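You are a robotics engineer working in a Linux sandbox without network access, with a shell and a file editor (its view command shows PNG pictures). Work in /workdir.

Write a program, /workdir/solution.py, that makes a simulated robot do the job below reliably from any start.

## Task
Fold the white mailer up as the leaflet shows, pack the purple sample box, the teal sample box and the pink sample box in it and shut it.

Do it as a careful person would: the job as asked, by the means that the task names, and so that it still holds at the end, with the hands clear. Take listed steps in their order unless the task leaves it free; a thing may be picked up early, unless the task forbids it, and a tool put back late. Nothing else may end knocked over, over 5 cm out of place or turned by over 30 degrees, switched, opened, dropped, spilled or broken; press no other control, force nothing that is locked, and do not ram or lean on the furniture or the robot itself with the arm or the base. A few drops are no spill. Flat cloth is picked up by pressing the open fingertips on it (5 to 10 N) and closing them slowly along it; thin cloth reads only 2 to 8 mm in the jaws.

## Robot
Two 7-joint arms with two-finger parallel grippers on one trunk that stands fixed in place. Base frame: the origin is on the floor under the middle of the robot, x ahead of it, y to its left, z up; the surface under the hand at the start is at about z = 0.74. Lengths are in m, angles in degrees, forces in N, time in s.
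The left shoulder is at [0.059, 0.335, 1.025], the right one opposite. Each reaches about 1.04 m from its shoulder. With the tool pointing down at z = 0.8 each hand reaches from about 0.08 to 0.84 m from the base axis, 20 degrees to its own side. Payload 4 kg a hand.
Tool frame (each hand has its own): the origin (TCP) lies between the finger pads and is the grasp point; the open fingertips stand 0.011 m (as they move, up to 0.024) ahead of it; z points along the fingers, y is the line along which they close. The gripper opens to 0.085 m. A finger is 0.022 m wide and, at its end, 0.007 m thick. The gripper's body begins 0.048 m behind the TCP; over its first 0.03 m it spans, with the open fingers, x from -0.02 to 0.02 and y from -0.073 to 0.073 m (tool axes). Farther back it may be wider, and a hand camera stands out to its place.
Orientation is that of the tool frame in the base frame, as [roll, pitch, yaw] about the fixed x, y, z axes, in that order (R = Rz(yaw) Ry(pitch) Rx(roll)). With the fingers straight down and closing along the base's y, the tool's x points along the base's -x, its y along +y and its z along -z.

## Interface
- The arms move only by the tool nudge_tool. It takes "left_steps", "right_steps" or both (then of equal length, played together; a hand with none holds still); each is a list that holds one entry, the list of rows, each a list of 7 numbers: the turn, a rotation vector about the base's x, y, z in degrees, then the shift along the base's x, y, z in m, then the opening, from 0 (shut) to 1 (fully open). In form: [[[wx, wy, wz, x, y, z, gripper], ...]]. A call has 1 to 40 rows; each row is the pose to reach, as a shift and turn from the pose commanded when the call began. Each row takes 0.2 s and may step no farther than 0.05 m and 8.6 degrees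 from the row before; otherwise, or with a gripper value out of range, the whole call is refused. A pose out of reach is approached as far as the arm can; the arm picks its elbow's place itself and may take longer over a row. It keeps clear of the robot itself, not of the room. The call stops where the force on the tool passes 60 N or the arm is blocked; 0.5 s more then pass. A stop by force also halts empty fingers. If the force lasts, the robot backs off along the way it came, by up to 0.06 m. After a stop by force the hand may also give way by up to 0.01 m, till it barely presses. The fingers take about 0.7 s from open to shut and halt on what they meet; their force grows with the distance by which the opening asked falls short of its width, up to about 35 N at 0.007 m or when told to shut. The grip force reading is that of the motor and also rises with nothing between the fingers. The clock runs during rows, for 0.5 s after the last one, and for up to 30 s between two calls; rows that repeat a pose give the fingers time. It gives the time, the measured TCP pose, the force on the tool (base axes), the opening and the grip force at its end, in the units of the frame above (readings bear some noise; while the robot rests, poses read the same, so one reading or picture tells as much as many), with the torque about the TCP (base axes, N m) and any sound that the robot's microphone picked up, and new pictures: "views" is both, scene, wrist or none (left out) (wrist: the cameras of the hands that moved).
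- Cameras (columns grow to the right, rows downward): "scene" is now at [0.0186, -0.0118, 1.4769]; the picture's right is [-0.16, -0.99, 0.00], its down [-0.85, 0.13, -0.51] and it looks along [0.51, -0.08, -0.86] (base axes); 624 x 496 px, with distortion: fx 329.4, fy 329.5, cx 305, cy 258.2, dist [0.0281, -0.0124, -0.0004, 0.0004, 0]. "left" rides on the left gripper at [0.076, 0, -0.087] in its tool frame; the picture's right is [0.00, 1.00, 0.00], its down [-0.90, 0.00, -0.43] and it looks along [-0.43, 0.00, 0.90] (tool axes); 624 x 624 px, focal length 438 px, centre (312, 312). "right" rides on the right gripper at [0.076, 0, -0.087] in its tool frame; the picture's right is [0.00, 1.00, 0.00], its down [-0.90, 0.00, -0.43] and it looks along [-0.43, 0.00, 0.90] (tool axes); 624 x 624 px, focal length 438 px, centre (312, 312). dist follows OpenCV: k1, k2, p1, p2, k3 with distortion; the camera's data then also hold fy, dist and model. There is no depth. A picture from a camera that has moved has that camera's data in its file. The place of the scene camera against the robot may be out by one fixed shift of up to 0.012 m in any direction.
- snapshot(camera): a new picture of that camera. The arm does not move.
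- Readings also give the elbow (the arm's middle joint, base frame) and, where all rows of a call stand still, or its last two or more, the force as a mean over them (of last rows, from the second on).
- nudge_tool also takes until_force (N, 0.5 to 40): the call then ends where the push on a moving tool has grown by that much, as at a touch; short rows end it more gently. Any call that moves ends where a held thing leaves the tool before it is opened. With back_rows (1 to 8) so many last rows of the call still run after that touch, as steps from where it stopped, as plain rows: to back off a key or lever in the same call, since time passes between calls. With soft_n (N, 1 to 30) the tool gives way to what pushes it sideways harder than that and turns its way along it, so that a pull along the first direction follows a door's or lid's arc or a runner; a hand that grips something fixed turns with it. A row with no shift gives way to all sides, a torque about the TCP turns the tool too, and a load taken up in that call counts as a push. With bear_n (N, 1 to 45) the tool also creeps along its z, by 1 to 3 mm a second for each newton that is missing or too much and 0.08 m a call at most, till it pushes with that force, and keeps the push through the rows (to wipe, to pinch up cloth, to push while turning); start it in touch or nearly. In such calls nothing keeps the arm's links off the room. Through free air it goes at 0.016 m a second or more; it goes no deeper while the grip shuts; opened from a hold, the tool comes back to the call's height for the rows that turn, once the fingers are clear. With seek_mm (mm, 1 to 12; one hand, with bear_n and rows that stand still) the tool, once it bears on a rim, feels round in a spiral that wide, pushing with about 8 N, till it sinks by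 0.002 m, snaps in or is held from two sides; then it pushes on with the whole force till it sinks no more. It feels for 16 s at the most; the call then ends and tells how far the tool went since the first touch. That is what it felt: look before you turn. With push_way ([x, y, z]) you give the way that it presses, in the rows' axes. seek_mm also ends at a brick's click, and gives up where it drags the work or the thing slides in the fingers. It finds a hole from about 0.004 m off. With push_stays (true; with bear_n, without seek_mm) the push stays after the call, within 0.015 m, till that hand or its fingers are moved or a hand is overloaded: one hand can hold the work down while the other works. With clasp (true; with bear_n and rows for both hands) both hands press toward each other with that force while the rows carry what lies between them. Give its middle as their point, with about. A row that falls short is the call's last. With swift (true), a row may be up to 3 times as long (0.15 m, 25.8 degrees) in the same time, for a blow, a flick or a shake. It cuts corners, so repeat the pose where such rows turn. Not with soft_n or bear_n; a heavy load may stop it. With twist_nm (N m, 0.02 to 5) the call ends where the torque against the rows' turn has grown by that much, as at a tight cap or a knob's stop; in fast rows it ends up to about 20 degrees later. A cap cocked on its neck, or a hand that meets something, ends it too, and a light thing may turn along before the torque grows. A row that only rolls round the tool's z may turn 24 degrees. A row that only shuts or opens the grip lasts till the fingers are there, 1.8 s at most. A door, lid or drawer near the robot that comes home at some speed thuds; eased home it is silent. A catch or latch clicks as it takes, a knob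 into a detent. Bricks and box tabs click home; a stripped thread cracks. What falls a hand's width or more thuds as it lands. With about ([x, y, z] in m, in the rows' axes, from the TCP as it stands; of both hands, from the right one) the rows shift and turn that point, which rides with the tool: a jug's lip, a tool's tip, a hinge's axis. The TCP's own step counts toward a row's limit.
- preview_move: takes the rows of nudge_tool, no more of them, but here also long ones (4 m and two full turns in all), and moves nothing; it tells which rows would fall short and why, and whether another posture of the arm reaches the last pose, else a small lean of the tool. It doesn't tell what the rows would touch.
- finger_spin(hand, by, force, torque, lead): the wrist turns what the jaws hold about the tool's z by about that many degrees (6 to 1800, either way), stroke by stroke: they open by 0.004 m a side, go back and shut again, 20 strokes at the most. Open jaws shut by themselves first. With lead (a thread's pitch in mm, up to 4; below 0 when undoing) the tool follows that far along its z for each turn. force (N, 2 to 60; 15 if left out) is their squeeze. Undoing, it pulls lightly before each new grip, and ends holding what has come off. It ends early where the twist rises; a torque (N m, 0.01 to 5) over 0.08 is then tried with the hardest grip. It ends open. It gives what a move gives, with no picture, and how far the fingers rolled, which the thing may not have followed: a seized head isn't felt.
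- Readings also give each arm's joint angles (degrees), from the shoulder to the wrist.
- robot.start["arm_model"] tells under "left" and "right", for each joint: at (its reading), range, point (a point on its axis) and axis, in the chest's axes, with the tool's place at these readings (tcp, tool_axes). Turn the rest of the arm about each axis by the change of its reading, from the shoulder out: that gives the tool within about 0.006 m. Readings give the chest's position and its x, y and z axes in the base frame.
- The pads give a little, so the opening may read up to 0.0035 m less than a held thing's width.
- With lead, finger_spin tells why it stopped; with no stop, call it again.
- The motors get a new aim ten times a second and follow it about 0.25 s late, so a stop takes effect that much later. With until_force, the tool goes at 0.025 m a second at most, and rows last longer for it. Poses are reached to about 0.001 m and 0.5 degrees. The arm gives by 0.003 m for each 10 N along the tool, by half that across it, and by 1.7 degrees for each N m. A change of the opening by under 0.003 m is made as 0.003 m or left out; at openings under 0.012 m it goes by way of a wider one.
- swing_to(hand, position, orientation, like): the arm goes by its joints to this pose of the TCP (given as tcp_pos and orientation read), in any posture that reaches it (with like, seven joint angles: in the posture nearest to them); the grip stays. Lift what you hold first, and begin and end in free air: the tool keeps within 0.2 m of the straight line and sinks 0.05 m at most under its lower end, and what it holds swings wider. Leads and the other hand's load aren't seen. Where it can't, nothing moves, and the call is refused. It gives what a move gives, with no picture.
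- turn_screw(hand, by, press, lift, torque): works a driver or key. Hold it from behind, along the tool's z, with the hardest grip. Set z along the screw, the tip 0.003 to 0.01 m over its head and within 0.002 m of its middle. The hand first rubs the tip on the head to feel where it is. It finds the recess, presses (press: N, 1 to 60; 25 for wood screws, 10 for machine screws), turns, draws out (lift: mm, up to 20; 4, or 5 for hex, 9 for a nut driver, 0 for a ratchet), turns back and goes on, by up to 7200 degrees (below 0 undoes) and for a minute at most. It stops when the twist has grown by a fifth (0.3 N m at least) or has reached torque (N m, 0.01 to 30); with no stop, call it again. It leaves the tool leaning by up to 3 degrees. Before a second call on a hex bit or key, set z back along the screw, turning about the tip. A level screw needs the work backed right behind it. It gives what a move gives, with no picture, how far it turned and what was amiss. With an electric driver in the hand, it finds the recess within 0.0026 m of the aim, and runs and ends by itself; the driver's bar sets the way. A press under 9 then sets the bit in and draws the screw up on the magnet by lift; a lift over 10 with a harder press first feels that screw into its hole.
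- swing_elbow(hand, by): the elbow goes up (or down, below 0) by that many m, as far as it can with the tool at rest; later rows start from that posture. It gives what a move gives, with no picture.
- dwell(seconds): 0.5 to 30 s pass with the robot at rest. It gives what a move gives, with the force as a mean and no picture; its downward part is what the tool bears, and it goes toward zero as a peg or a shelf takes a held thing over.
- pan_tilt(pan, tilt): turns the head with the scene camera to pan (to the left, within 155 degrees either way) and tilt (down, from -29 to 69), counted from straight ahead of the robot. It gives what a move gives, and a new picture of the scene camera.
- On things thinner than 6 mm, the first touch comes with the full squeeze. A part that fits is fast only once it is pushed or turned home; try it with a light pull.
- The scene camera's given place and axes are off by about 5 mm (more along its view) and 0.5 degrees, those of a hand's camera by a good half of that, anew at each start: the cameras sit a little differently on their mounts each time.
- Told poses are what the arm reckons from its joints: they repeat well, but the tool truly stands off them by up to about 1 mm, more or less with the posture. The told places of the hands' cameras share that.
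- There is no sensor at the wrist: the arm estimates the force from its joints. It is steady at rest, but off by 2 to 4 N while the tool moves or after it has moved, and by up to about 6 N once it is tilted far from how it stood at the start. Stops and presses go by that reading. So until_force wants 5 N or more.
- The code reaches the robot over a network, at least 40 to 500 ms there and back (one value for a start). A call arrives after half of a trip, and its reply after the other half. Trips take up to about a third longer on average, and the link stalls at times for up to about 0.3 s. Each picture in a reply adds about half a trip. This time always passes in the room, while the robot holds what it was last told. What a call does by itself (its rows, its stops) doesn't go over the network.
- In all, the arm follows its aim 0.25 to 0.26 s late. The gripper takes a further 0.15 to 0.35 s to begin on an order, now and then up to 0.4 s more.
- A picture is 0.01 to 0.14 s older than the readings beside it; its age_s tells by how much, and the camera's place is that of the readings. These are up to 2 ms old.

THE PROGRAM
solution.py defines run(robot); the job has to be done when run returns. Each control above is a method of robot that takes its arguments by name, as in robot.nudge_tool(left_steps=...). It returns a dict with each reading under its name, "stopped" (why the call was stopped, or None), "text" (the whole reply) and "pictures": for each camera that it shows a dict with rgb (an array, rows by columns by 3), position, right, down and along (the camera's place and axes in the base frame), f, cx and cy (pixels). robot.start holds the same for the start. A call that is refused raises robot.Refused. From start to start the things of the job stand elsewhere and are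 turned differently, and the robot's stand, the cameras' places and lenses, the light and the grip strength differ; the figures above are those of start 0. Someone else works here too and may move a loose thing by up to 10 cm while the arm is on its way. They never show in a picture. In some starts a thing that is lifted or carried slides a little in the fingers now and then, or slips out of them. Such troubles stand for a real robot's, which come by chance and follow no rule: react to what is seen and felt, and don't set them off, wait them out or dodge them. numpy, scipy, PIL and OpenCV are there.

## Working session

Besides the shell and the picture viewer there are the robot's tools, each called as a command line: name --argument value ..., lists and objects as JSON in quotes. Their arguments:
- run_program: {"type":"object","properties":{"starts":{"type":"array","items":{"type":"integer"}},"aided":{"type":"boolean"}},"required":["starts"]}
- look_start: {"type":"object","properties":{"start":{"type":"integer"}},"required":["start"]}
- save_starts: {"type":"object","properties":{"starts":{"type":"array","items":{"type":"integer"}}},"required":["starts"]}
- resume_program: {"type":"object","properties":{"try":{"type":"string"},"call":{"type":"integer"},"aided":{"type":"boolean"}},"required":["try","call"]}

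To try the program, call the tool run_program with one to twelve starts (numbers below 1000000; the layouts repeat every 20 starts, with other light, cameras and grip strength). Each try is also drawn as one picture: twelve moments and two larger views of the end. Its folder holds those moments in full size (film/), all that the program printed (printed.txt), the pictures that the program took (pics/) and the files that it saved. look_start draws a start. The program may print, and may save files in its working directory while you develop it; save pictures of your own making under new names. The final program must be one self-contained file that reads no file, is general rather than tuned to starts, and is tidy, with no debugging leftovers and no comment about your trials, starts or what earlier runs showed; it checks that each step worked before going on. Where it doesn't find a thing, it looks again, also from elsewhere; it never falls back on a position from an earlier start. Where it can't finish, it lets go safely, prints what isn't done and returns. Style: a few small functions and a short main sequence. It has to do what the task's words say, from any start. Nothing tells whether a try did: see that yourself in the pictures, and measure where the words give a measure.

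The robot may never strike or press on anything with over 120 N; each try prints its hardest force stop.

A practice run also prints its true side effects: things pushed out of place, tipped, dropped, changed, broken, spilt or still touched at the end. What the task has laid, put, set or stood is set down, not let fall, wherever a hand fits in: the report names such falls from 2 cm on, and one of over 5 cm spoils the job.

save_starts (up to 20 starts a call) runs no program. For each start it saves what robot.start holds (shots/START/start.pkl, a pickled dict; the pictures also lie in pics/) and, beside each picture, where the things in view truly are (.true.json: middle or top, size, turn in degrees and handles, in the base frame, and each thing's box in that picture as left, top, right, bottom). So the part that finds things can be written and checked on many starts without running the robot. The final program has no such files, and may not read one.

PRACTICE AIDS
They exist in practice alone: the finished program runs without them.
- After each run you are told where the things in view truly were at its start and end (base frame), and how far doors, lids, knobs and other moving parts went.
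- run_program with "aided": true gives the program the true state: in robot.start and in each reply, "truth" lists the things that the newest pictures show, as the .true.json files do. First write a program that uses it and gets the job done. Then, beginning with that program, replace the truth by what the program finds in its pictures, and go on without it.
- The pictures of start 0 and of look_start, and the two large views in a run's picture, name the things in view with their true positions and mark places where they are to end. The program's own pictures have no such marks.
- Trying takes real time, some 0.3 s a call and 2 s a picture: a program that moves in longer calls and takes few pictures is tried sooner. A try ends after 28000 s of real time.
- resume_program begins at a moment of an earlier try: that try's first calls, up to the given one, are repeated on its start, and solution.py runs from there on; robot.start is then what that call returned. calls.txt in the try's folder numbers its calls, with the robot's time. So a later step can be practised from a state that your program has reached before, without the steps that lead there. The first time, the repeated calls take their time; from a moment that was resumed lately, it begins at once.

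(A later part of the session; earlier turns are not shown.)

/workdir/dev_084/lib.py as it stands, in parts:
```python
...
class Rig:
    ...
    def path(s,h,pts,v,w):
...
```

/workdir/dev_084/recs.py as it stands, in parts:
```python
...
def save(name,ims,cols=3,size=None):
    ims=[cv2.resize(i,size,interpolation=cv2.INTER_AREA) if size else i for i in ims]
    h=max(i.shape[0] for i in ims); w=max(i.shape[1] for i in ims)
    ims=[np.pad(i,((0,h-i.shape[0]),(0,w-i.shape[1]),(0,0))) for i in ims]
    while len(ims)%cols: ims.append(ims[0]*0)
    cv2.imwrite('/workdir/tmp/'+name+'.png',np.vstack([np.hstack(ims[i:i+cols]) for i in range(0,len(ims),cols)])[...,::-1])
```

run_program --starts '[248,270,294,315,336,357,379]'

```text
start 248: the program ran to its end; ended at 1558 s after 582 calls; force stops 0; side effects: none; picture: runs/085_start248/film.png
truly, at the start (base frame, m): white mailer middle [0.331, -0.073, 0.741], turned -77.0 degrees; purple sample box middle [0.411, 0.185, 0.748], turned 121.0 degrees; white mailer inside top [0.335, -0.072, 0.743], turned -77.0 degrees; teal sample box middle [0.583, 0.136, 0.748], turned -116.0 degrees; pink sample box middle [0.627, -0.176, 0.748], turned -85.0 degrees; white mailer right lid wing middle [0.524, -0.131, 0.741], turned to 0.0 degrees (shut 90.0, open 0.0); white mailer right back ear middle [0.44, -0.161, 0.741], turned to 0.0 degrees (shut 90.0, open 0.0); white mailer right inner wall middle [0.374, -0.258, 0.741], turned to 0.0 degrees (shut 90.0, open 0.0); white mailer left lid wing middle [0.478, 0.064, 0.741], turned to 0.0 degrees (shut 90.0, open 0.0); teal box middle [0.49, -0.47, 0.758], turned -90.0 degrees; white mailer right wall top middle [0.366, -0.224, 0.741],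 turned to 0.0 degrees (shut 90.0, open 0.0); white mailer right outer wall middle [0.358, -0.19, 0.741], turned to -0.0 degrees (shut 90.0, open 0.0); white mailer left back ear middle [0.39, 0.053, 0.741], turned to 0.0 degrees (shut 90.0, open 0.0); white mailer lid middle [0.501, -0.034, 0.741], turned to -0.0 degrees (shut 90.0, open 0.0); white mailer tuck flap middle [0.581, -0.015, 0.741], turned to -0.0 degrees (shut 90.0, open 0.0); white mailer back wall middle [0.417, -0.053, 0.741], turned to -0.0 degrees (shut 90.0, open 0.0)
truly, at the end (base frame, m): white mailer middle [0.341, -0.07, 0.741], turned -79.0 degrees; white mailer left wall top middle [0.325, 0.013, 0.804], turned to 92.7 degrees (shut 90.0, open 0.0); white mailer right wall top middle [0.358, -0.154, 0.804], turned to 93.3 degrees (shut 90.0, open 0.0); white mailer left lid wing middle [0.328, 0.003, 0.779], turned to 97.0 degrees (shut 90.0, open 0.0); white mailer right lid wing middle [0.357, -0.142, 0.779], turned to 98.3 degrees (shut 90.0, open 0.0); white mailer left outer wall middle [0.324, 0.017, 0.773], turned to 89.6 degrees (shut 90.0, open 0.0); white mailer right outer wall middle [0.359, -0.157, 0.773], turned to 89.6 degrees (shut 90.0, open 0.0); white mailer left inner wall middle [0.325, 0.01, 0.773], turned to 86.6 degrees (shut 90.0, open 0.0); white mailer right inner wall middle [0.357, -0.15, 0.773], turned to 86.1 degrees (shut 90.0, open 0.0); white mailer lid middle [0.342, -0.07, 0.802], turned to 91.5 degrees (shut 90.0, open 0.0); white mailer front wall middle [0.286, -0.081, 0.773], turned to 89.6 degrees (shut 90.0, open 0.0); white mailer tuck flap middle [0.289, -0.081, 0.772], turned to 88.1 degrees (shut 90.0, open 0.0); white mailer back wall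 middle [0.396, -0.059, 0.773], turned to 90.6 degrees (shut 90.0, open 0.0); teal box middle [0.49, -0.47, 0.758], turned -90.0 degrees
truly, parts that move: white mailer right lid wing turns from 90 (shut) to 0 (open) degrees: 0 at the start, -1.4 to 170.3 on the way, 98.3 at the end; white mailer right back ear turns from 90 (shut) to 0 (open) degrees: 0 at the start, -2 to 139.6 on the way, 89.5 at the end; white mailer right inner wall turns from 90 (shut) to 0 (open) degrees: 0 at the start, 0 to 103.6 on the way, 86.1 at the end; white mailer left lid wing turns from 90 (shut) to 0 (open) degrees: 0 at the start, 0 to 167.7 on the way, 97 at the end; white mailer right wall top turns from 90 (shut) to 0 (open) degrees: 0 at the start, -0.5 to 98.8 on the way, 93.3 at the end; white mailer right outer wall turns from 90 (shut) to 0 (open) degrees: -0 at the start, -0.1 to 90.4 on the way, 89.6 at the end; white mailer left back ear turns from 90 (shut) to 0 (open) degrees: 0 at the start, -1.3 to 140.6 on the way, 89.5 at the end; white mailer lid turns from 90 (shut) to 0 (open) degrees: -0 at the start, -5.8 to 91.5 on the way, 91.5 at the end
The mailer is folded, packed and shut.

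start 270: the program ran to its end; ended at 1540 s after 601 calls; force stops 0; side effects: none; picture: runs/085_start270/film.png
truly, at the start (base frame, m): white mailer middle [0.385, -0.058, 0.741], turned -66.0 degrees; purple sample box middle [0.431, 0.246, 0.748], turned -29.0 degrees; white mailer inside top [0.389, -0.057, 0.743], turned -66.0 degrees; teal sample box middle [0.659, 0.158, 0.748], turned -63.0 degrees; pink sample box middle [0.59, -0.256, 0.748], turned 72.0 degrees; white mailer right wall top middle [0.448, -0.2, 0.741], turned to 0.0 degrees (shut 90.0, open 0.0); white mailer right inner wall middle [0.461, -0.232, 0.741], turned to 0.0 degrees (shut 90.0, open 0.0); white mailer right back ear middle [0.509, -0.124, 0.741], turned to 0.0 degrees (shut 90.0, open 0.0); white mailer right outer wall middle [0.434, -0.168, 0.741], turned to -0.0 degrees (shut 90.0, open 0.0); white mailer right lid wing middle [0.586, -0.08, 0.741], turned to 0.0 degrees (shut 90.0, open 0.0); white mailer right front ear middle [0.35, -0.194, 0.741], turned to -0.0 degrees (shut 90.0, open 0.0); white mailer back wall middle [0.466, -0.023, 0.741], turned to -0.0 degrees (shut 90.0, open 0.0); white mailer left lid wing middle [0.505, 0.104, 0.741], turned to 0.0 degrees (shut 90.0, open 0.0); white mailer lid middle [0.545, 0.012, 0.741], turned to -0.0 degrees (shut 90.0, open 0.0); white mailer left back ear middle [0.42, 0.077, 0.741], turned to 0.0 degrees (shut 90.0, open 0.0); white mailer front wall middle [0.305, -0.094, 0.741], turned to 0.0 degrees (shut 90.0, open 0.0)
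truly, at the end (base frame, m): white mailer right wall top middle [0.421, -0.137, 0.804], turned to 93.2 degrees (shut 90.0, open 0.0); white mailer left wall top middle [0.357, 0.021, 0.804], turned to 92.4 degrees (shut 90.0, open 0.0); white mailer right lid wing middle [0.417, -0.126, 0.779], turned to 100.0 degrees (shut 90.0, open 0.0); white mailer left lid wing middle [0.363, 0.011, 0.779], turned to 96.3 degrees (shut 90.0, open 0.0); white mailer right outer wall middle [0.422, -0.14, 0.773], turned to 89.6 degrees (shut 90.0, open 0.0); white mailer left outer wall middle [0.356, 0.024, 0.773], turned to 89.6 degrees (shut 90.0, open 0.0); white mailer right inner wall middle [0.419, -0.134, 0.773], turned to 86.2 degrees (shut 90.0, open 0.0); white mailer left inner wall middle [0.359, 0.017, 0.773], turned to 86.9 degrees (shut 90.0, open 0.0); white mailer lid middle [0.39, -0.058, 0.802], turned to 91.5 degrees (shut 90.0, open 0.0); white mailer front wall middle [0.336, -0.079, 0.773], turned to 89.6 degrees (shut 90.0, open 0.0); white mailer tuck flap middle [0.339, -0.078, 0.772], turned to 88.1 degrees (shut 90.0, open 0.0); white mailer back wall middle [0.441, -0.037, 0.773], turned to 90.7 degrees (shut 90.0, open 0.0); teal box middle [0.54, -0.47, 0.758], turned -90.0 degrees
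truly, parts that move: white mailer right wall top turns from 90 (shut) to 0 (open) degrees: 0 at the start, -0.9 to 98.5 on the way, 93.2 at the end; white mailer right inner wall turns from 90 (shut) to 0 (open) degrees: 0 at the start, 0 to 109.8 on the way, 86.2 at the end; white mailer right back ear turns from 90 (shut) to 0 (open) degrees: 0 at the start, -2.3 to 139.9 on the way, 89.5 at the end; white mailer right outer wall turns from 90 (shut) to 0 (open) degrees: -0 at the start, -0.1 to 90.5 on the way, 89.6 at the end; white mailer right lid wing turns from 90 (shut) to 0 (open) degrees: 0 at the start, -1.4 to 172 on the way, 100 at the end; white mailer right front ear turns from 90 (shut) to 0 (open) degrees: -0 at the start, -30.5 to 156.7 on the way, 89.5 at the end; white mailer back wall turns from 90 (shut) to 0 (open) degrees: -0 at the start, -0 to 92.5 on the way, 90.7 at the end; white mailer left lid wing turns from 90 (shut) to 0 (open) degrees: 0 at the start, 0 to 167.1 on the way, 96.3 at the end
The mailer is folded, packed and shut.

start 294: the program ran to its end; ended at 1510 s after 604 calls; force stops 0; side effects: none; picture: runs/085_start294/film.png
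truly, at the start (base frame, m): white mailer middle [0.486, 0.056, 0.741], turned -102.0 degrees; purple sample box middle [0.676, 0.246, 0.748], turned -137.0 degrees; white mailer inside top [0.49, 0.056, 0.743], turned -102.0 degrees; teal sample box middle [0.775, 0.148, 0.748], turned -137.0 degrees; pink sample box middle [0.566, -0.194, 0.748], turned -107.0 degrees; white mailer right inner wall middle [0.446, -0.129, 0.741], turned to 0.0 degrees (shut 90.0, open 0.0); white mailer right wall top middle [0.453, -0.095, 0.741], turned to 0.0 degrees (shut 90.0, open 0.0); white mailer right back ear middle [0.548, -0.069, 0.741], turned to 0.0 degrees (shut 90.0, open 0.0); white mailer right outer wall middle [0.461, -0.061, 0.741], turned to -0.0 degrees (shut 90.0, open 0.0); white mailer right lid wing middle [0.636, -0.078, 0.741], turned to 0.0 degrees (shut 90.0, open 0.0); white mailer left inner wall middle [0.526, 0.241, 0.741], turned to 0.0 degrees (shut 90.0, open 0.0); white mailer left wall top middle [0.519, 0.208, 0.741], turned to 0.0 degrees (shut 90.0, open 0.0); white mailer left front ear middle [0.424, 0.182, 0.741], turned to -0.0 degrees (shut 90.0, open 0.0); white mailer left outer wall middle [0.511, 0.174, 0.741], turned to -0.0 degrees (shut 90.0, open 0.0); white mailer right front ear middle [0.378, -0.033, 0.741], turned to -0.0 degrees (shut 90.0, open 0.0); white mailer back wall middle [0.572, 0.038, 0.741], turned to -0.0 degrees (shut 90.0, open 0.0)
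truly, at the end (base frame, m): white mailer middle [0.484, 0.056, 0.741], turned -100.0 degrees; white mailer left wall top middle [0.499, 0.139, 0.804], turned to 92.6 degrees (shut 90.0, open 0.0); white mailer right wall top middle [0.469, -0.028, 0.804], turned to 92.6 degrees (shut 90.0, open 0.0); white mailer left lid wing middle [0.498, 0.127, 0.78], turned to 99.4 degrees (shut 90.0, open 0.0); white mailer right lid wing middle [0.473, -0.018, 0.779], turned to 97.1 degrees (shut 90.0, open 0.0); white mailer left outer wall middle [0.499, 0.143, 0.773], turned to 89.6 degrees (shut 90.0, open 0.0); white mailer right outer wall middle [0.469, -0.032, 0.773], turned to 89.6 degrees (shut 90.0, open 0.0); white mailer left inner wall middle [0.498, 0.136, 0.773], turned to 86.7 degrees (shut 90.0, open 0.0); white mailer right inner wall middle [0.47, -0.025, 0.773], turned to 86.7 degrees (shut 90.0, open 0.0); white mailer lid middle [0.485, 0.055, 0.803], turned to 91.5 degrees (shut 90.0, open 0.0); white mailer front wall middle [0.428, 0.065, 0.773], turned to 89.5 degrees (shut 90.0, open 0.0); white mailer tuck flap middle [0.431, 0.065, 0.773], turned to 88.1 degrees (shut 90.0, open 0.0); white mailer back wall middle [0.539, 0.046, 0.773], turned to 90.6 degrees (shut 90.0, open 0.0)
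truly, parts that move: white mailer right inner wall turns from 90 (shut) to 0 (open) degrees: 0 at the start, 0 to 99.2 on the way, 86.7 at the end; white mailer right wall top turns from 90 (shut) to 0 (open) degrees: 0 at the start, -0.5 to 97.5 on the way, 92.6 at the end; white mailer right back ear turns from 90 (shut) to 0 (open) degrees: 0 at the start, -1.3 to 143 on the way, 89.5 at the end; white mailer right outer wall turns from 90 (shut) to 0 (open) degrees: -0 at the start, -0.1 to 90.6 on the way, 89.6 at the end; white mailer right lid wing turns from 90 (shut) to 0 (open) degrees: 0 at the start, -1.4 to 168 on the way, 97.1 at the end; white mailer left inner wall turns from 90 (shut) to 0 (open) degrees: 0 at the start, 0 to 110.4 on the way, 86.7 at the end; white mailer left wall top turns from 90 (shut) to 0 (open) degrees: 0 at the start, -0.8 to 98.9 on the way, 92.6 at the end; white mailer left front ear turns from 90 (shut) to 0 (open) degrees: -0 at the start, -31.2 to 152 on the way, 89.5 at the end
The mailer is folded, packed and shut.

start 315: the program ran to its end; ended at 1676 s after 624 calls; force stops 0; side effects: none; picture: runs/085_start315/film.png
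truly, at the start (base frame, m): white mailer middle [0.419, 0.101, 0.741], turned -80.0 degrees; purple sample box middle [0.514, 0.463, 0.748], turned -79.0 degrees; white mailer inside top [0.423, 0.101, 0.743], turned -80.0 degrees; teal sample box middle [0.553, 0.384, 0.748], turned -179.0 degrees; pink sample box middle [0.605, -0.072, 0.748], turned 74.0 degrees; white mailer right wall top middle [0.447, -0.052, 0.741], turned to 0.0 degrees (shut 90.0, open 0.0); white mailer right inner wall middle [0.453, -0.086, 0.741], turned to 0.0 degrees (shut 90.0, open 0.0); white mailer right outer wall middle [0.441, -0.017, 0.741], turned to -0.0 degrees (shut 90.0, open 0.0); white mailer right back ear middle [0.524, 0.008, 0.741], turned to 0.0 degrees (shut 90.0, open 0.0); white mailer right front ear middle [0.353, -0.023, 0.741], turned to -0.0 degrees (shut 90.0, open 0.0); white mailer left inner wall middle [0.385, 0.287, 0.741], turned to 0.0 degrees (shut 90.0, open 0.0); white mailer left lid wing middle [0.573, 0.23, 0.741], turned to 0.0 degrees (shut 90.0, open 0.0); white mailer right lid wing middle [0.609, 0.033, 0.741], turned to 0.0 degrees (shut 90.0, open 0.0); white mailer left back ear middle [0.485, 0.224, 0.741], turned to 0.0 degrees (shut 90.0, open 0.0); white mailer back wall middle [0.506, 0.116, 0.741], turned to -0.0 degrees (shut 90.0, open 0.0); white mailer left wall top middle [0.392, 0.253, 0.741], turned to 0.0 degrees (shut 90.0, open 0.0)
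truly, at the end (base frame, m): white mailer right wall top middle [0.435, 0.017, 0.804], turned to 92.4 degrees (shut 90.0, open 0.0); white mailer left wall top middle [0.408, 0.185, 0.804], turned to 92.9 degrees (shut 90.0, open 0.0); white mailer right lid wing middle [0.434, 0.028, 0.779], turned to 97.8 degrees (shut 90.0, open 0.0); white mailer left lid wing middle [0.411, 0.174, 0.78], turned to 99.2 degrees (shut 90.0, open 0.0); white mailer right outer wall middle [0.435, 0.014, 0.773], turned to 89.6 degrees (shut 90.0, open 0.0); white mailer left outer wall middle [0.407, 0.188, 0.773], turned to 89.6 degrees (shut 90.0, open 0.0); white mailer right inner wall middle [0.434, 0.021, 0.773], turned to 86.9 degrees (shut 90.0, open 0.0); white mailer left inner wall middle [0.408, 0.181, 0.773], turned to 86.4 degrees (shut 90.0, open 0.0); white mailer lid middle [0.422, 0.101, 0.803], turned to 91.5 degrees (shut 90.0, open 0.0); white mailer front wall middle [0.365, 0.092, 0.773], turned to 89.6 degrees (shut 90.0, open 0.0); white mailer tuck flap middle [0.368, 0.093, 0.773], turned to 88.1 degrees (shut 90.0, open 0.0); white mailer back wall middle [0.477, 0.11, 0.773], turned to 90.6 degrees (shut 90.0, open 0.0)
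truly, parts that move: white mailer right wall top turns from 90 (shut) to 0 (open) degrees: 0 at the start, -0.6 to 97.8 on the way, 92.4 at the end; white mailer right inner wall turns from 90 (shut) to 0 (open) degrees: 0 at the start, 0 to 109.4 on the way, 86.9 at the end; white mailer right outer wall turns from 90 (shut) to 0 (open) degrees: -0 at the start, -0.1 to 90.6 on the way, 89.6 at the end; white mailer right back ear turns from 90 (shut) to 0 (open) degrees: 0 at the start, -2.2 to 139.8 on the way, 89.5 at the end; white mailer right front ear turns from 90 (shut) to 0 (open) degrees: -0 at the start, -26.9 to 157.1 on the way, 89.5 at the end; white mailer left inner wall turns from 90 (shut) to 0 (open) degrees: 0 at the start, 0 to 108.1 on the way, 86.4 at the end; white mailer left lid wing turns from 90 (shut) to 0 (open) degrees: 0 at the start, 0 to 170.2 on the way, 99.2 at the end; white mailer right lid wing turns from 90 (shut) to 0 (open) degrees: 0 at the start, -1.4 to 169.5 on the way, 97.8 at the end
pack teal was cut short: it has moved
The mailer is folded, packed and shut.

start 336: the program ran to its end; ended at 1470 s after 586 calls; force stops 0; side effects: none; picture: runs/085_start336/film.png
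truly, at the start (base frame, m): white mailer middle [0.325, 0.03, 0.741], turned -89.0 degrees; purple sample box middle [0.391, 0.303, 0.748], turned 28.0 degrees; white mailer inside top [0.329, 0.03, 0.743], turned -89.0 degrees; teal sample box middle [0.493, 0.236, 0.748], turned 90.0 degrees; pink sample box middle [0.522, -0.146, 0.748], turned -41.0 degrees; white mailer right lid wing middle [0.501, -0.069, 0.741], turned to 0.0 degrees (shut 90.0, open 0.0); white mailer right back ear middle [0.413, -0.079, 0.741], turned to 0.0 degrees (shut 90.0, open 0.0); white mailer lid middle [0.5, 0.032, 0.741], turned to -0.0 degrees (shut 90.0, open 0.0); white mailer right inner wall middle [0.327, -0.159, 0.741], turned to 0.0 degrees (shut 90.0, open 0.0); white mailer right wall top middle [0.327, -0.125, 0.741], turned to 0.0 degrees (shut 90.0, open 0.0); white mailer tuck flap middle [0.583, 0.032, 0.741], turned to -0.0 degrees (shut 90.0, open 0.0); white mailer right outer wall middle [0.327, -0.09, 0.741], turned to -0.0 degrees (shut 90.0, open 0.0); teal box middle [0.49, -0.37, 0.758], turned -90.0 degrees; white mailer back wall middle [0.414, 0.031, 0.741], turned to -0.0 degrees (shut 90.0, open 0.0); white mailer left back ear middle [0.411, 0.141, 0.741], turned to 0.0 degrees (shut 90.0, open 0.0); white mailer left inner wall middle [0.324, 0.219, 0.741], turned to 0.0 degrees (shut 90.0, open 0.0)
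truly, at the end (base frame, m): white mailer left wall top middle [0.333, 0.115, 0.804], turned to 93.3 degrees (shut 90.0, open 0.0); white mailer right wall top middle [0.331, -0.056, 0.804], turned to 92.7 degrees (shut 90.0, open 0.0); white mailer left lid wing middle [0.334, 0.103, 0.779], turned to 99.0 degrees (shut 90.0, open 0.0); white mailer right lid wing middle [0.332, -0.045, 0.779], turned to 97.5 degrees (shut 90.0, open 0.0); white mailer left outer wall middle [0.333, 0.118, 0.773], turned to 89.6 degrees (shut 90.0, open 0.0); white mailer right outer wall middle [0.331, -0.059, 0.773], turned to 89.6 degrees (shut 90.0, open 0.0); white mailer left inner wall middle [0.333, 0.111, 0.773], turned to 86.0 degrees (shut 90.0, open 0.0); white mailer right inner wall middle [0.331, -0.052, 0.773], turned to 86.7 degrees (shut 90.0, open 0.0); white mailer lid middle [0.332, 0.029, 0.802], turned to 91.5 degrees (shut 90.0, open 0.0); white mailer front wall middle [0.275, 0.03, 0.773], turned to 89.5 degrees (shut 90.0, open 0.0); white mailer tuck flap middle [0.278, 0.03, 0.772], turned to 88.1 degrees (shut 90.0, open 0.0); white mailer back wall middle [0.388, 0.029, 0.773], turned to 90.8 degrees (shut 90.0, open 0.0)
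truly, parts that move: white mailer right lid wing turns from 90 (shut) to 0 (open) degrees: 0 at the start, -1.4 to 169.1 on the way, 97.5 at the end; white mailer right back ear turns from 90 (shut) to 0 (open) degrees: 0 at the start, -1.9 to 142.7 on the way, 89.5 at the end; white mailer lid turns from 90 (shut) to 0 (open) degrees: -0 at the start, -5.9 to 91.5 on the way, 91.5 at the end; white mailer right inner wall turns from 90 (shut) to 0 (open) degrees: 0 at the start, 0 to 104.1 on the way, 86.7 at the end; white mailer right wall top turns from 90 (shut) to 0 (open) degrees: 0 at the start, -0.5 to 98.9 on the way, 92.7 at the end; white mailer tuck flap turns from 90 (shut) to 0 (open) degrees: -0 at the start, -1.8 to 104.4 on the way, 88.1 at the end; white mailer right outer wall turns from 90 (shut) to 0 (open) degrees: -0 at the start, -0.1 to 90.5 on the way, 89.6 at the end; white mailer back wall turns from 90 (shut) to 0 (open) degrees: -0 at the start, -0 to 92.4 on the way, 90.8 at the end
The mailer is folded, packed and shut.

start 357: the program ran to its end; ended at 1485 s after 589 calls; force stops 0; side effects: none; picture: runs/085_start357/film.png
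truly, at the start (base frame, m): white mailer middle [0.375, 0.071, 0.741], turned -85.0 degrees; purple sample box middle [0.481, 0.344, 0.748], turned -105.0 degrees; white mailer inside top [0.379, 0.071, 0.743], turned -85.0 degrees; teal sample box middle [0.569, 0.324, 0.748], turned 118.0 degrees; pink sample box middle [0.605, -0.079, 0.748], turned -148.0 degrees; white mailer right outer wall middle [0.386, -0.049, 0.741], turned to -0.0 degrees (shut 90.0, open 0.0); white mailer right wall top middle [0.389, -0.083, 0.741], turned to 0.0 degrees (shut 90.0, open 0.0); white mailer right front ear middle [0.299, -0.047, 0.741], turned to -0.0 degrees (shut 90.0, open 0.0); white mailer right inner wall middle [0.392, -0.118, 0.741], turned to 0.0 degrees (shut 90.0, open 0.0); pinch roller middle [0.58, 0.58, 0.751], turned -90.0 degrees; white mailer right back ear middle [0.471, -0.031, 0.741], turned to 0.0 degrees (shut 90.0, open 0.0); white mailer front wall middle [0.288, 0.063, 0.741], turned to 0.0 degrees (shut 90.0, open 0.0); post cap middle [0.655, 0.565, 0.748], turned 90.0 degrees; white mailer back wall middle [0.463, 0.079, 0.741], turned to -0.0 degrees (shut 90.0, open 0.0); roller bush middle [0.5, 0.62, 0.745], turned -90.0 degrees; tape guide middle [0.665, 0.615, 0.76], turned -90.0 degrees
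truly, at the end (base frame, m): white mailer left wall top middle [0.378, 0.169, 0.804], turned to 93.3 degrees (shut 90.0, open 0.0); white mailer right wall top middle [0.391, -0.001, 0.804], turned to 92.2 degrees (shut 90.0, open 0.0); white mailer left lid wing middle [0.38, 0.158, 0.78], turned to 98.1 degrees (shut 90.0, open 0.0); white mailer right lid wing middle [0.391, 0.01, 0.779], turned to 96.4 degrees (shut 90.0, open 0.0); white mailer left outer wall middle [0.377, 0.172, 0.773], turned to 89.6 degrees (shut 90.0, open 0.0); white mailer right outer wall middle [0.391, -0.004, 0.773], turned to 89.6 degrees (shut 90.0, open 0.0); white mailer left inner wall middle [0.378, 0.165, 0.773], turned to 86.0 degrees (shut 90.0, open 0.0); white mailer right inner wall middle [0.39, 0.003, 0.773], turned to 87.2 degrees (shut 90.0, open 0.0); white mailer lid middle [0.385, 0.084, 0.803], turned to 91.5 degrees (shut 90.0, open 0.0); white mailer front wall middle [0.328, 0.08, 0.773], turned to 89.5 degrees (shut 90.0, open 0.0); white mailer tuck flap middle [0.331, 0.08, 0.773], turned to 88.1 degrees (shut 90.0, open 0.0); white mailer back wall middle [0.44, 0.088, 0.773], turned to 90.6 degrees (shut 90.0, open 0.0)
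truly, parts that move: white mailer right outer wall turns from 90 (shut) to 0 (open) degrees: -0 at the start, -0.1 to 90.5 on the way, 89.6 at the end; white mailer right wall top turns from 90 (shut) to 0 (open) degrees: 0 at the start, -0.5 to 98.2 on the way, 92.2 at the end; white mailer right front ear turns from 90 (shut) to 0 (open) degrees: -0 at the start, -27.8 to 155 on the way, 89.5 at the end; white mailer right inner wall turns from 90 (shut) to 0 (open) degrees: 0 at the start, 0 to 110.6 on the way, 87.2 at the end; white mailer right back ear turns from 90 (shut) to 0 (open) degrees: 0 at the start, -2 to 138.6 on the way, 89.5 at the end; white mailer front wall turns from 90 (shut) to 0 (open) degrees: 0 at the start, 0 to 148.6 on the way, 89.5 at the end; white mailer back wall turns from 90 (shut) to 0 (open) degrees: -0 at the start, -0 to 92.5 on the way, 90.6 at the end; white mailer left inner wall turns from 90 (shut) to 0 (open) degrees: 0 at the start, 0 to 106.5 on the way, 86 at the end
The mailer is folded, packed and shut.

start 379: the program ran to its end; ended at 1501 s after 598 calls; force stops 0; side effects: none; picture: runs/085_start379/film.png
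truly, at the start (base frame, m): white mailer middle [0.503, 0.064, 0.741], turned -90.0 degrees; purple sample box middle [0.577, 0.346, 0.748], turned -86.0 degrees; white mailer inside top [0.507, 0.064, 0.743], turned -90.0 degrees; teal sample box middle [0.703, 0.358, 0.748], turned 169.0 degrees; pink sample box middle [0.738, -0.13, 0.748], turned 98.0 degrees; white mailer right inner wall middle [0.501, -0.125, 0.741], turned to 0.0 degrees (shut 90.0, open 0.0); white mailer right wall top middle [0.501, -0.09, 0.741], turned to 0.0 degrees (shut 90.0, open 0.0); white mailer right outer wall middle [0.502, -0.056, 0.741], turned to -0.0 degrees (shut 90.0, open 0.0); white mailer right back ear middle [0.588, -0.046, 0.741], turned to 0.0 degrees (shut 90.0, open 0.0); white mailer right front ear middle [0.415, -0.045, 0.741], turned to -0.0 degrees (shut 90.0, open 0.0); white mailer right lid wing middle [0.677, -0.037, 0.741], turned to 0.0 degrees (shut 90.0, open 0.0); white mailer left inner wall middle [0.504, 0.254, 0.741], turned to 0.0 degrees (shut 90.0, open 0.0); white mailer left wall top middle [0.504, 0.219, 0.741], turned to 0.0 degrees (shut 90.0, open 0.0); white mailer back wall middle [0.591, 0.064, 0.741], turned to -0.0 degrees (shut 90.0, open 0.0); white mailer left outer wall middle [0.503, 0.184, 0.741], turned to -0.0 degrees (shut 90.0, open 0.0); white mailer left front ear middle [0.417, 0.175, 0.741], turned to -0.0 degrees (shut 90.0, open 0.0)
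truly, at the end (base frame, m): white mailer middle [0.501, 0.062, 0.741], turned -92.0 degrees; white mailer left wall top middle [0.504, 0.147, 0.804], turned to 92.8 degrees (shut 90.0, open 0.0); white mailer right wall top middle [0.498, -0.023, 0.804], turned to 92.8 degrees (shut 90.0, open 0.0); white mailer left lid wing middle [0.505, 0.137, 0.779], turned to 95.8 degrees (shut 90.0, open 0.0); white mailer right lid wing middle [0.5, -0.012, 0.779], turned to 97.7 degrees (shut 90.0, open 0.0); white mailer left outer wall middle [0.504, 0.151, 0.773], turned to 89.6 degrees (shut 90.0, open 0.0); white mailer right outer wall middle [0.498, -0.026, 0.773], turned to 89.6 degrees (shut 90.0, open 0.0); white mailer left inner wall middle [0.504, 0.143, 0.773], turned to 86.6 degrees (shut 90.0, open 0.0); white mailer right inner wall middle [0.498, -0.019, 0.773], turned to 86.6 degrees (shut 90.0, open 0.0); white mailer lid middle [0.502, 0.062, 0.803], turned to 91.5 degrees (shut 90.0, open 0.0); white mailer front wall middle [0.444, 0.064, 0.773], turned to 89.6 degrees (shut 90.0, open 0.0); white mailer tuck flap middle [0.448, 0.064, 0.772], turned to 88.1 degrees (shut 90.0, open 0.0); white mailer back wall middle [0.557, 0.06, 0.773], turned to 90.6 degrees (shut 90.0, open 0.0)
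truly, parts that move: white mailer right inner wall turns from 90 (shut) to 0 (open) degrees: 0 at the start, 0 to 99.2 on the way, 86.6 at the end; white mailer right wall top turns from 90 (shut) to 0 (open) degrees: 0 at the start, -0.7 to 97.1 on the way, 92.8 at the end; white mailer right outer wall turns from 90 (shut) to 0 (open) degrees: -0 at the start, -0.2 to 90.6 on the way, 89.6 at the end; white mailer right back ear turns from 90 (shut) to 0 (open) degrees: 0 at the start, -2 to 140.2 on the way, 89.5 at the end; white mailer right front ear turns from 90 (shut) to 0 (open) degrees: -0 at the start, -27.1 to 154.7 on the way, 89.5 at the end; white mailer right lid wing turns from 90 (shut) to 0 (open) degrees: 0 at the start, -1.4 to 168 on the way, 97.7 at the end; white mailer left inner wall turns from 90 (shut) to 0 (open) degrees: 0 at the start, 0 to 104.7 on the way, 86.6 at the end; white mailer left wall top turns from 90 (shut) to 0 (open) degrees: 0 at the start, -0.5 to 98.9 on the way, 92.8 at the end
The mailer is folded, packed and shut.
```

```bash
cd /workdir && ls runs/085_start248 runs/085_start248/film && ls runs/085_start248/pics | grep png | tail -40 && cat runs/085_start315/printed.txt && grep -n "def run" -A60 solution.py
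```

```text
runs/085_start248:
calls.txt
film
film.png
pics
printed.txt
solution.py

runs/085_start248/film:
00_0s.png
01_44s.png
02_100s.png
03_156s.png
04_226s.png
05_373s.png
06_515s.png
07_795s.png
08_947s.png
09_1111s.png
10_1369s.png
11_1558s.png
395_right.png
403_left.png
404_right.png
411_left.png
413_left.png
415_left.png
417_left.png
421_left.png
439_left.png
440_right.png
447_left.png
448_right.png
456_left.png
458_left.png
460_left.png
462_left.png
466_left.png
484_left.png
485_right.png
492_left.png
493_right.png
500_right.png
502_right.png
504_right.png
506_right.png
510_right.png
528_right.png
529_left.png
547_left.png
548_right.png
565_right.png
566_left.png
586_right.png
587_left.png
605_right.png
606_left.png
623_right.png
624_left.png
640_right.png
641_left.png
pack teal was cut short: it has moved
The mailer is folded, packed and shut.
1213:def run(robot):
1214-    g = Rig(robot)
1215-    try:
1216-        survey(g)
1217-        fold_tray(g)
1218-        for name in SAMPLES:
1219-            until(g, lambda: name in g.packed, pack, name)
1220-        shut(g)
1221-        print('The mailer is folded, packed and shut.')
1222-    except Failed as why:
1223-        print(f'Not done, the mailer is not shut (packed: {", ".join(g.packed) or "nothing"}): {why}')
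1224-        with suppress(Failed):
1225-            ready(g)
```

View /workdir/runs/085_start315/film.png

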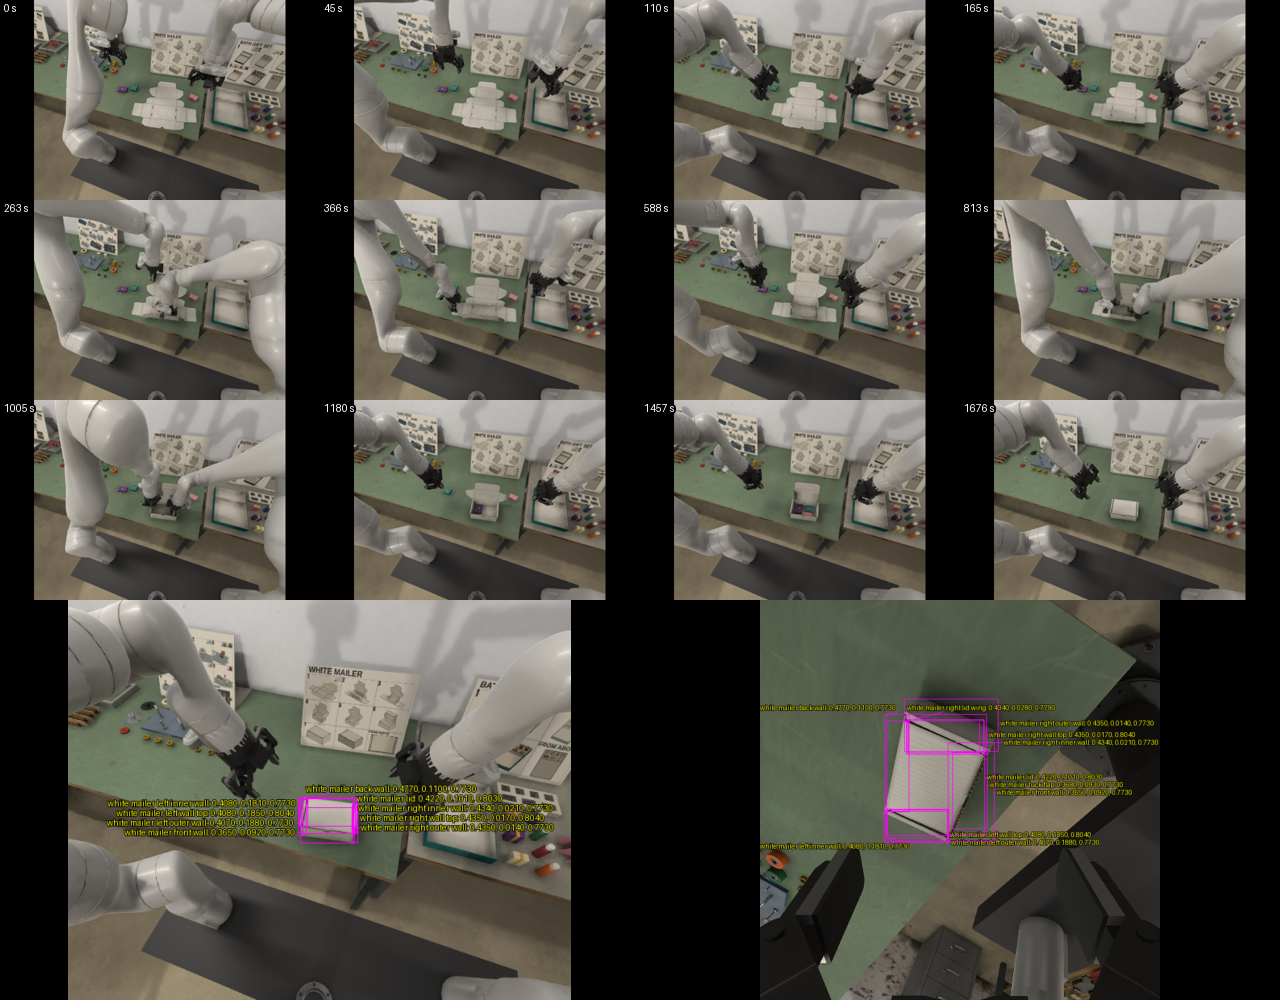

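```bash
cd /workdir && grep -n "def shut" -A40 solution.py | head -90; ls runs/085_start248/pics | grep png | tail -16 | tr '\n' ' '; echo; for d in runs/084_* runs/085_*; do echo $d $(ls $d/pics | grep png | tail -14 | tr '\n' ' '); done
```

```text
1201:def shut(g):
1202-    for g.side in (-1, 1):
1203-        until(g, lambda: g.bend('right wing') > 89, fold_wing, right_wing=97)
1204-    g.side = nearer_side(g, 0, 0)
1205-    until(g, lambda: g.bend('tuck') > 50, crease_flap, tuck=61, lid=4)
1206-    until(g, lambda: g.bend('lid') > 42, crease_lid, lid=50)
1207-    until(g, lambda: g.bend('tuck') > 85, tuck_in, lid=72, tuck=101)
1208-    until(g, lambda: g.shut, press_lid, lid=91, tuck=89)
1209-
1210-
1211-# ---------------------------------------------------------------- the job
1212-
1213-def run(robot):
1214-    g = Rig(robot)
1215-    try:
1216-        survey(g)
1217-        fold_tray(g)
1218-        for name in SAMPLES:
1219-            until(g, lambda: name in g.packed, pack, name)
1220-        shut(g)
1221-        print('The mailer is folded, packed and shut.')
1222-    except Failed as why:
1223-        print(f'Not done, the mailer is not shut (packed: {", ".join(g.packed) or "nothing"}): {why}')
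1224-        with suppress(Failed):
1225-            ready(g)
506_right.png 510_right.png 528_right.png 529_left.png 547_left.png 548_right.png 565_right.png 566_left.png 586_right.png 587_left.png 605_right.png 606_left.png 623_right.png 624_left.png 640_right.png 641_left.png 
runs/084_start102 568_right.png 569_left.png 586_left.png 587_right.png 604_right.png 605_left.png 625_left.png 626_right.png 643_left.png 644_right.png 660_left.png 661_right.png 677_left.png 678_right.png
runs/084_start123 529_right.png 530_left.png 547_left.png 548_right.png 565_right.png 566_left.png 585_right.png 586_left.png 603_right.png 604_left.png 620_right.png 621_left.png 637_right.png 638_left.png
runs/084_start144 531_right.png 532_left.png 549_left.png 550_right.png 568_right.png 569_left.png 589_right.png 590_left.png 607_right.png 608_left.png 626_right.png 627_left.png 643_right.png 644_left.png
runs/084_start165 538_right.png 539_left.png 557_left.png 558_right.png 575_right.png 576_left.png 595_right.png 596_left.png 614_right.png 615_left.png 632_right.png 633_left.png 649_right.png 650_left.png
runs/084_start186 550_right.png 551_left.png 569_left.png 570_right.png 588_right.png 589_left.png 608_right.png 609_left.png 626_right.png 627_left.png 645_right.png 646_left.png 661_right.png 662_left.png
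runs/084_start211 557_right.png 558_left.png 576_left.png 577_right.png 594_right.png 595_left.png 613_right.png 614_left.png 632_right.png 633_left.png 651_right.png 652_left.png 667_right.png 668_left.png
runs/084_start232 540_right.png 541_left.png 559_left.png 560_right.png 578_right.png 579_left.png 599_left.png 600_right.png 618_left.png 619_right.png 636_left.png 637_right.png 653_left.png 654_right.png
runs/085_start248 528_right.png 529_left.png 547_left.png 548_right.png 565_right.png 566_left.png 586_right.png 587_left.png 605_right.png 606_left.png 623_right.png 624_left.png 640_right.png 641_left.png
runs/085_start270 544_right.png 545_left.png 562_left.png 563_right.png 581_right.png 582_left.png 602_right.png 603_left.png 621_right.png 622_left.png 639_right.png 640_left.png 656_right.png 657_left.png
runs/085_start294 551_right.png 552_left.png 570_left.png 571_right.png 589_right.png 590_left.png 609_left.png 610_right.png 627_left.png 628_right.png 646_left.png 647_right.png 662_left.png 663_right.png
runs/085_start315 571_right.png 572_left.png 590_left.png 591_right.png 609_right.png 610_left.png 629_left.png 630_right.png 648_left.png 649_right.png 667_left.png 668_right.png 683_left.png 684_right.png
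runs/085_start336 532_right.png 533_left.png 551_left.png 552_right.png 569_right.png 570_left.png 590_left.png 591_right.png 609_left.png 610_right.png 627_left.png 628_right.png 644_left.png 645_right.png
runs/085_start357 533_right.png 534_left.png 551_left.png 552_right.png 570_right.png 571_left.png 592_left.png 593_right.png 610_left.png 611_right.png 629_left.png 630_right.png 646_left.png 647_right.png
runs/085_start379 545_right.png 546_left.png 563_left.png 564_right.png 582_right.png 583_left.png 603_left.png 604_right.png 621_left.png 622_right.png 639_left.png 640_right.png 656_left.png 657_right.png
```

```bash
cd /workdir && python3 - <<'EOF'
import glob, os
from PIL import Image, ImageDraw
ds = sorted(glob.glob('runs/084_*')+glob.glob('runs/085_*'))
S=260
for part,sel in enumerate((ds[:7],ds[7:])):
    im = Image.new('RGB',(S*7,S*3))
    for i,d in enumerate(sel):
        ps = sorted(glob.glob(d+'/pics/*.png'), key=lambda p:int(os.path.basename(p).split('_')[0]))
        for r,k in enumerate((-14,-13,-1)):
            p = Image.open(ps[k]).convert('RGB').crop((112,70,512,470)).resize((S,S))
            ImageDraw.Draw(p).text((3,3),d.split('_')[-1]+' '+os.path.basename(ps[k]),fill=(255,255,0))
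            im.paste(p,(S*i,S*r))
    im.save(f'/tmp/check{part}.png')
EOF
```

```text
(no output)
```

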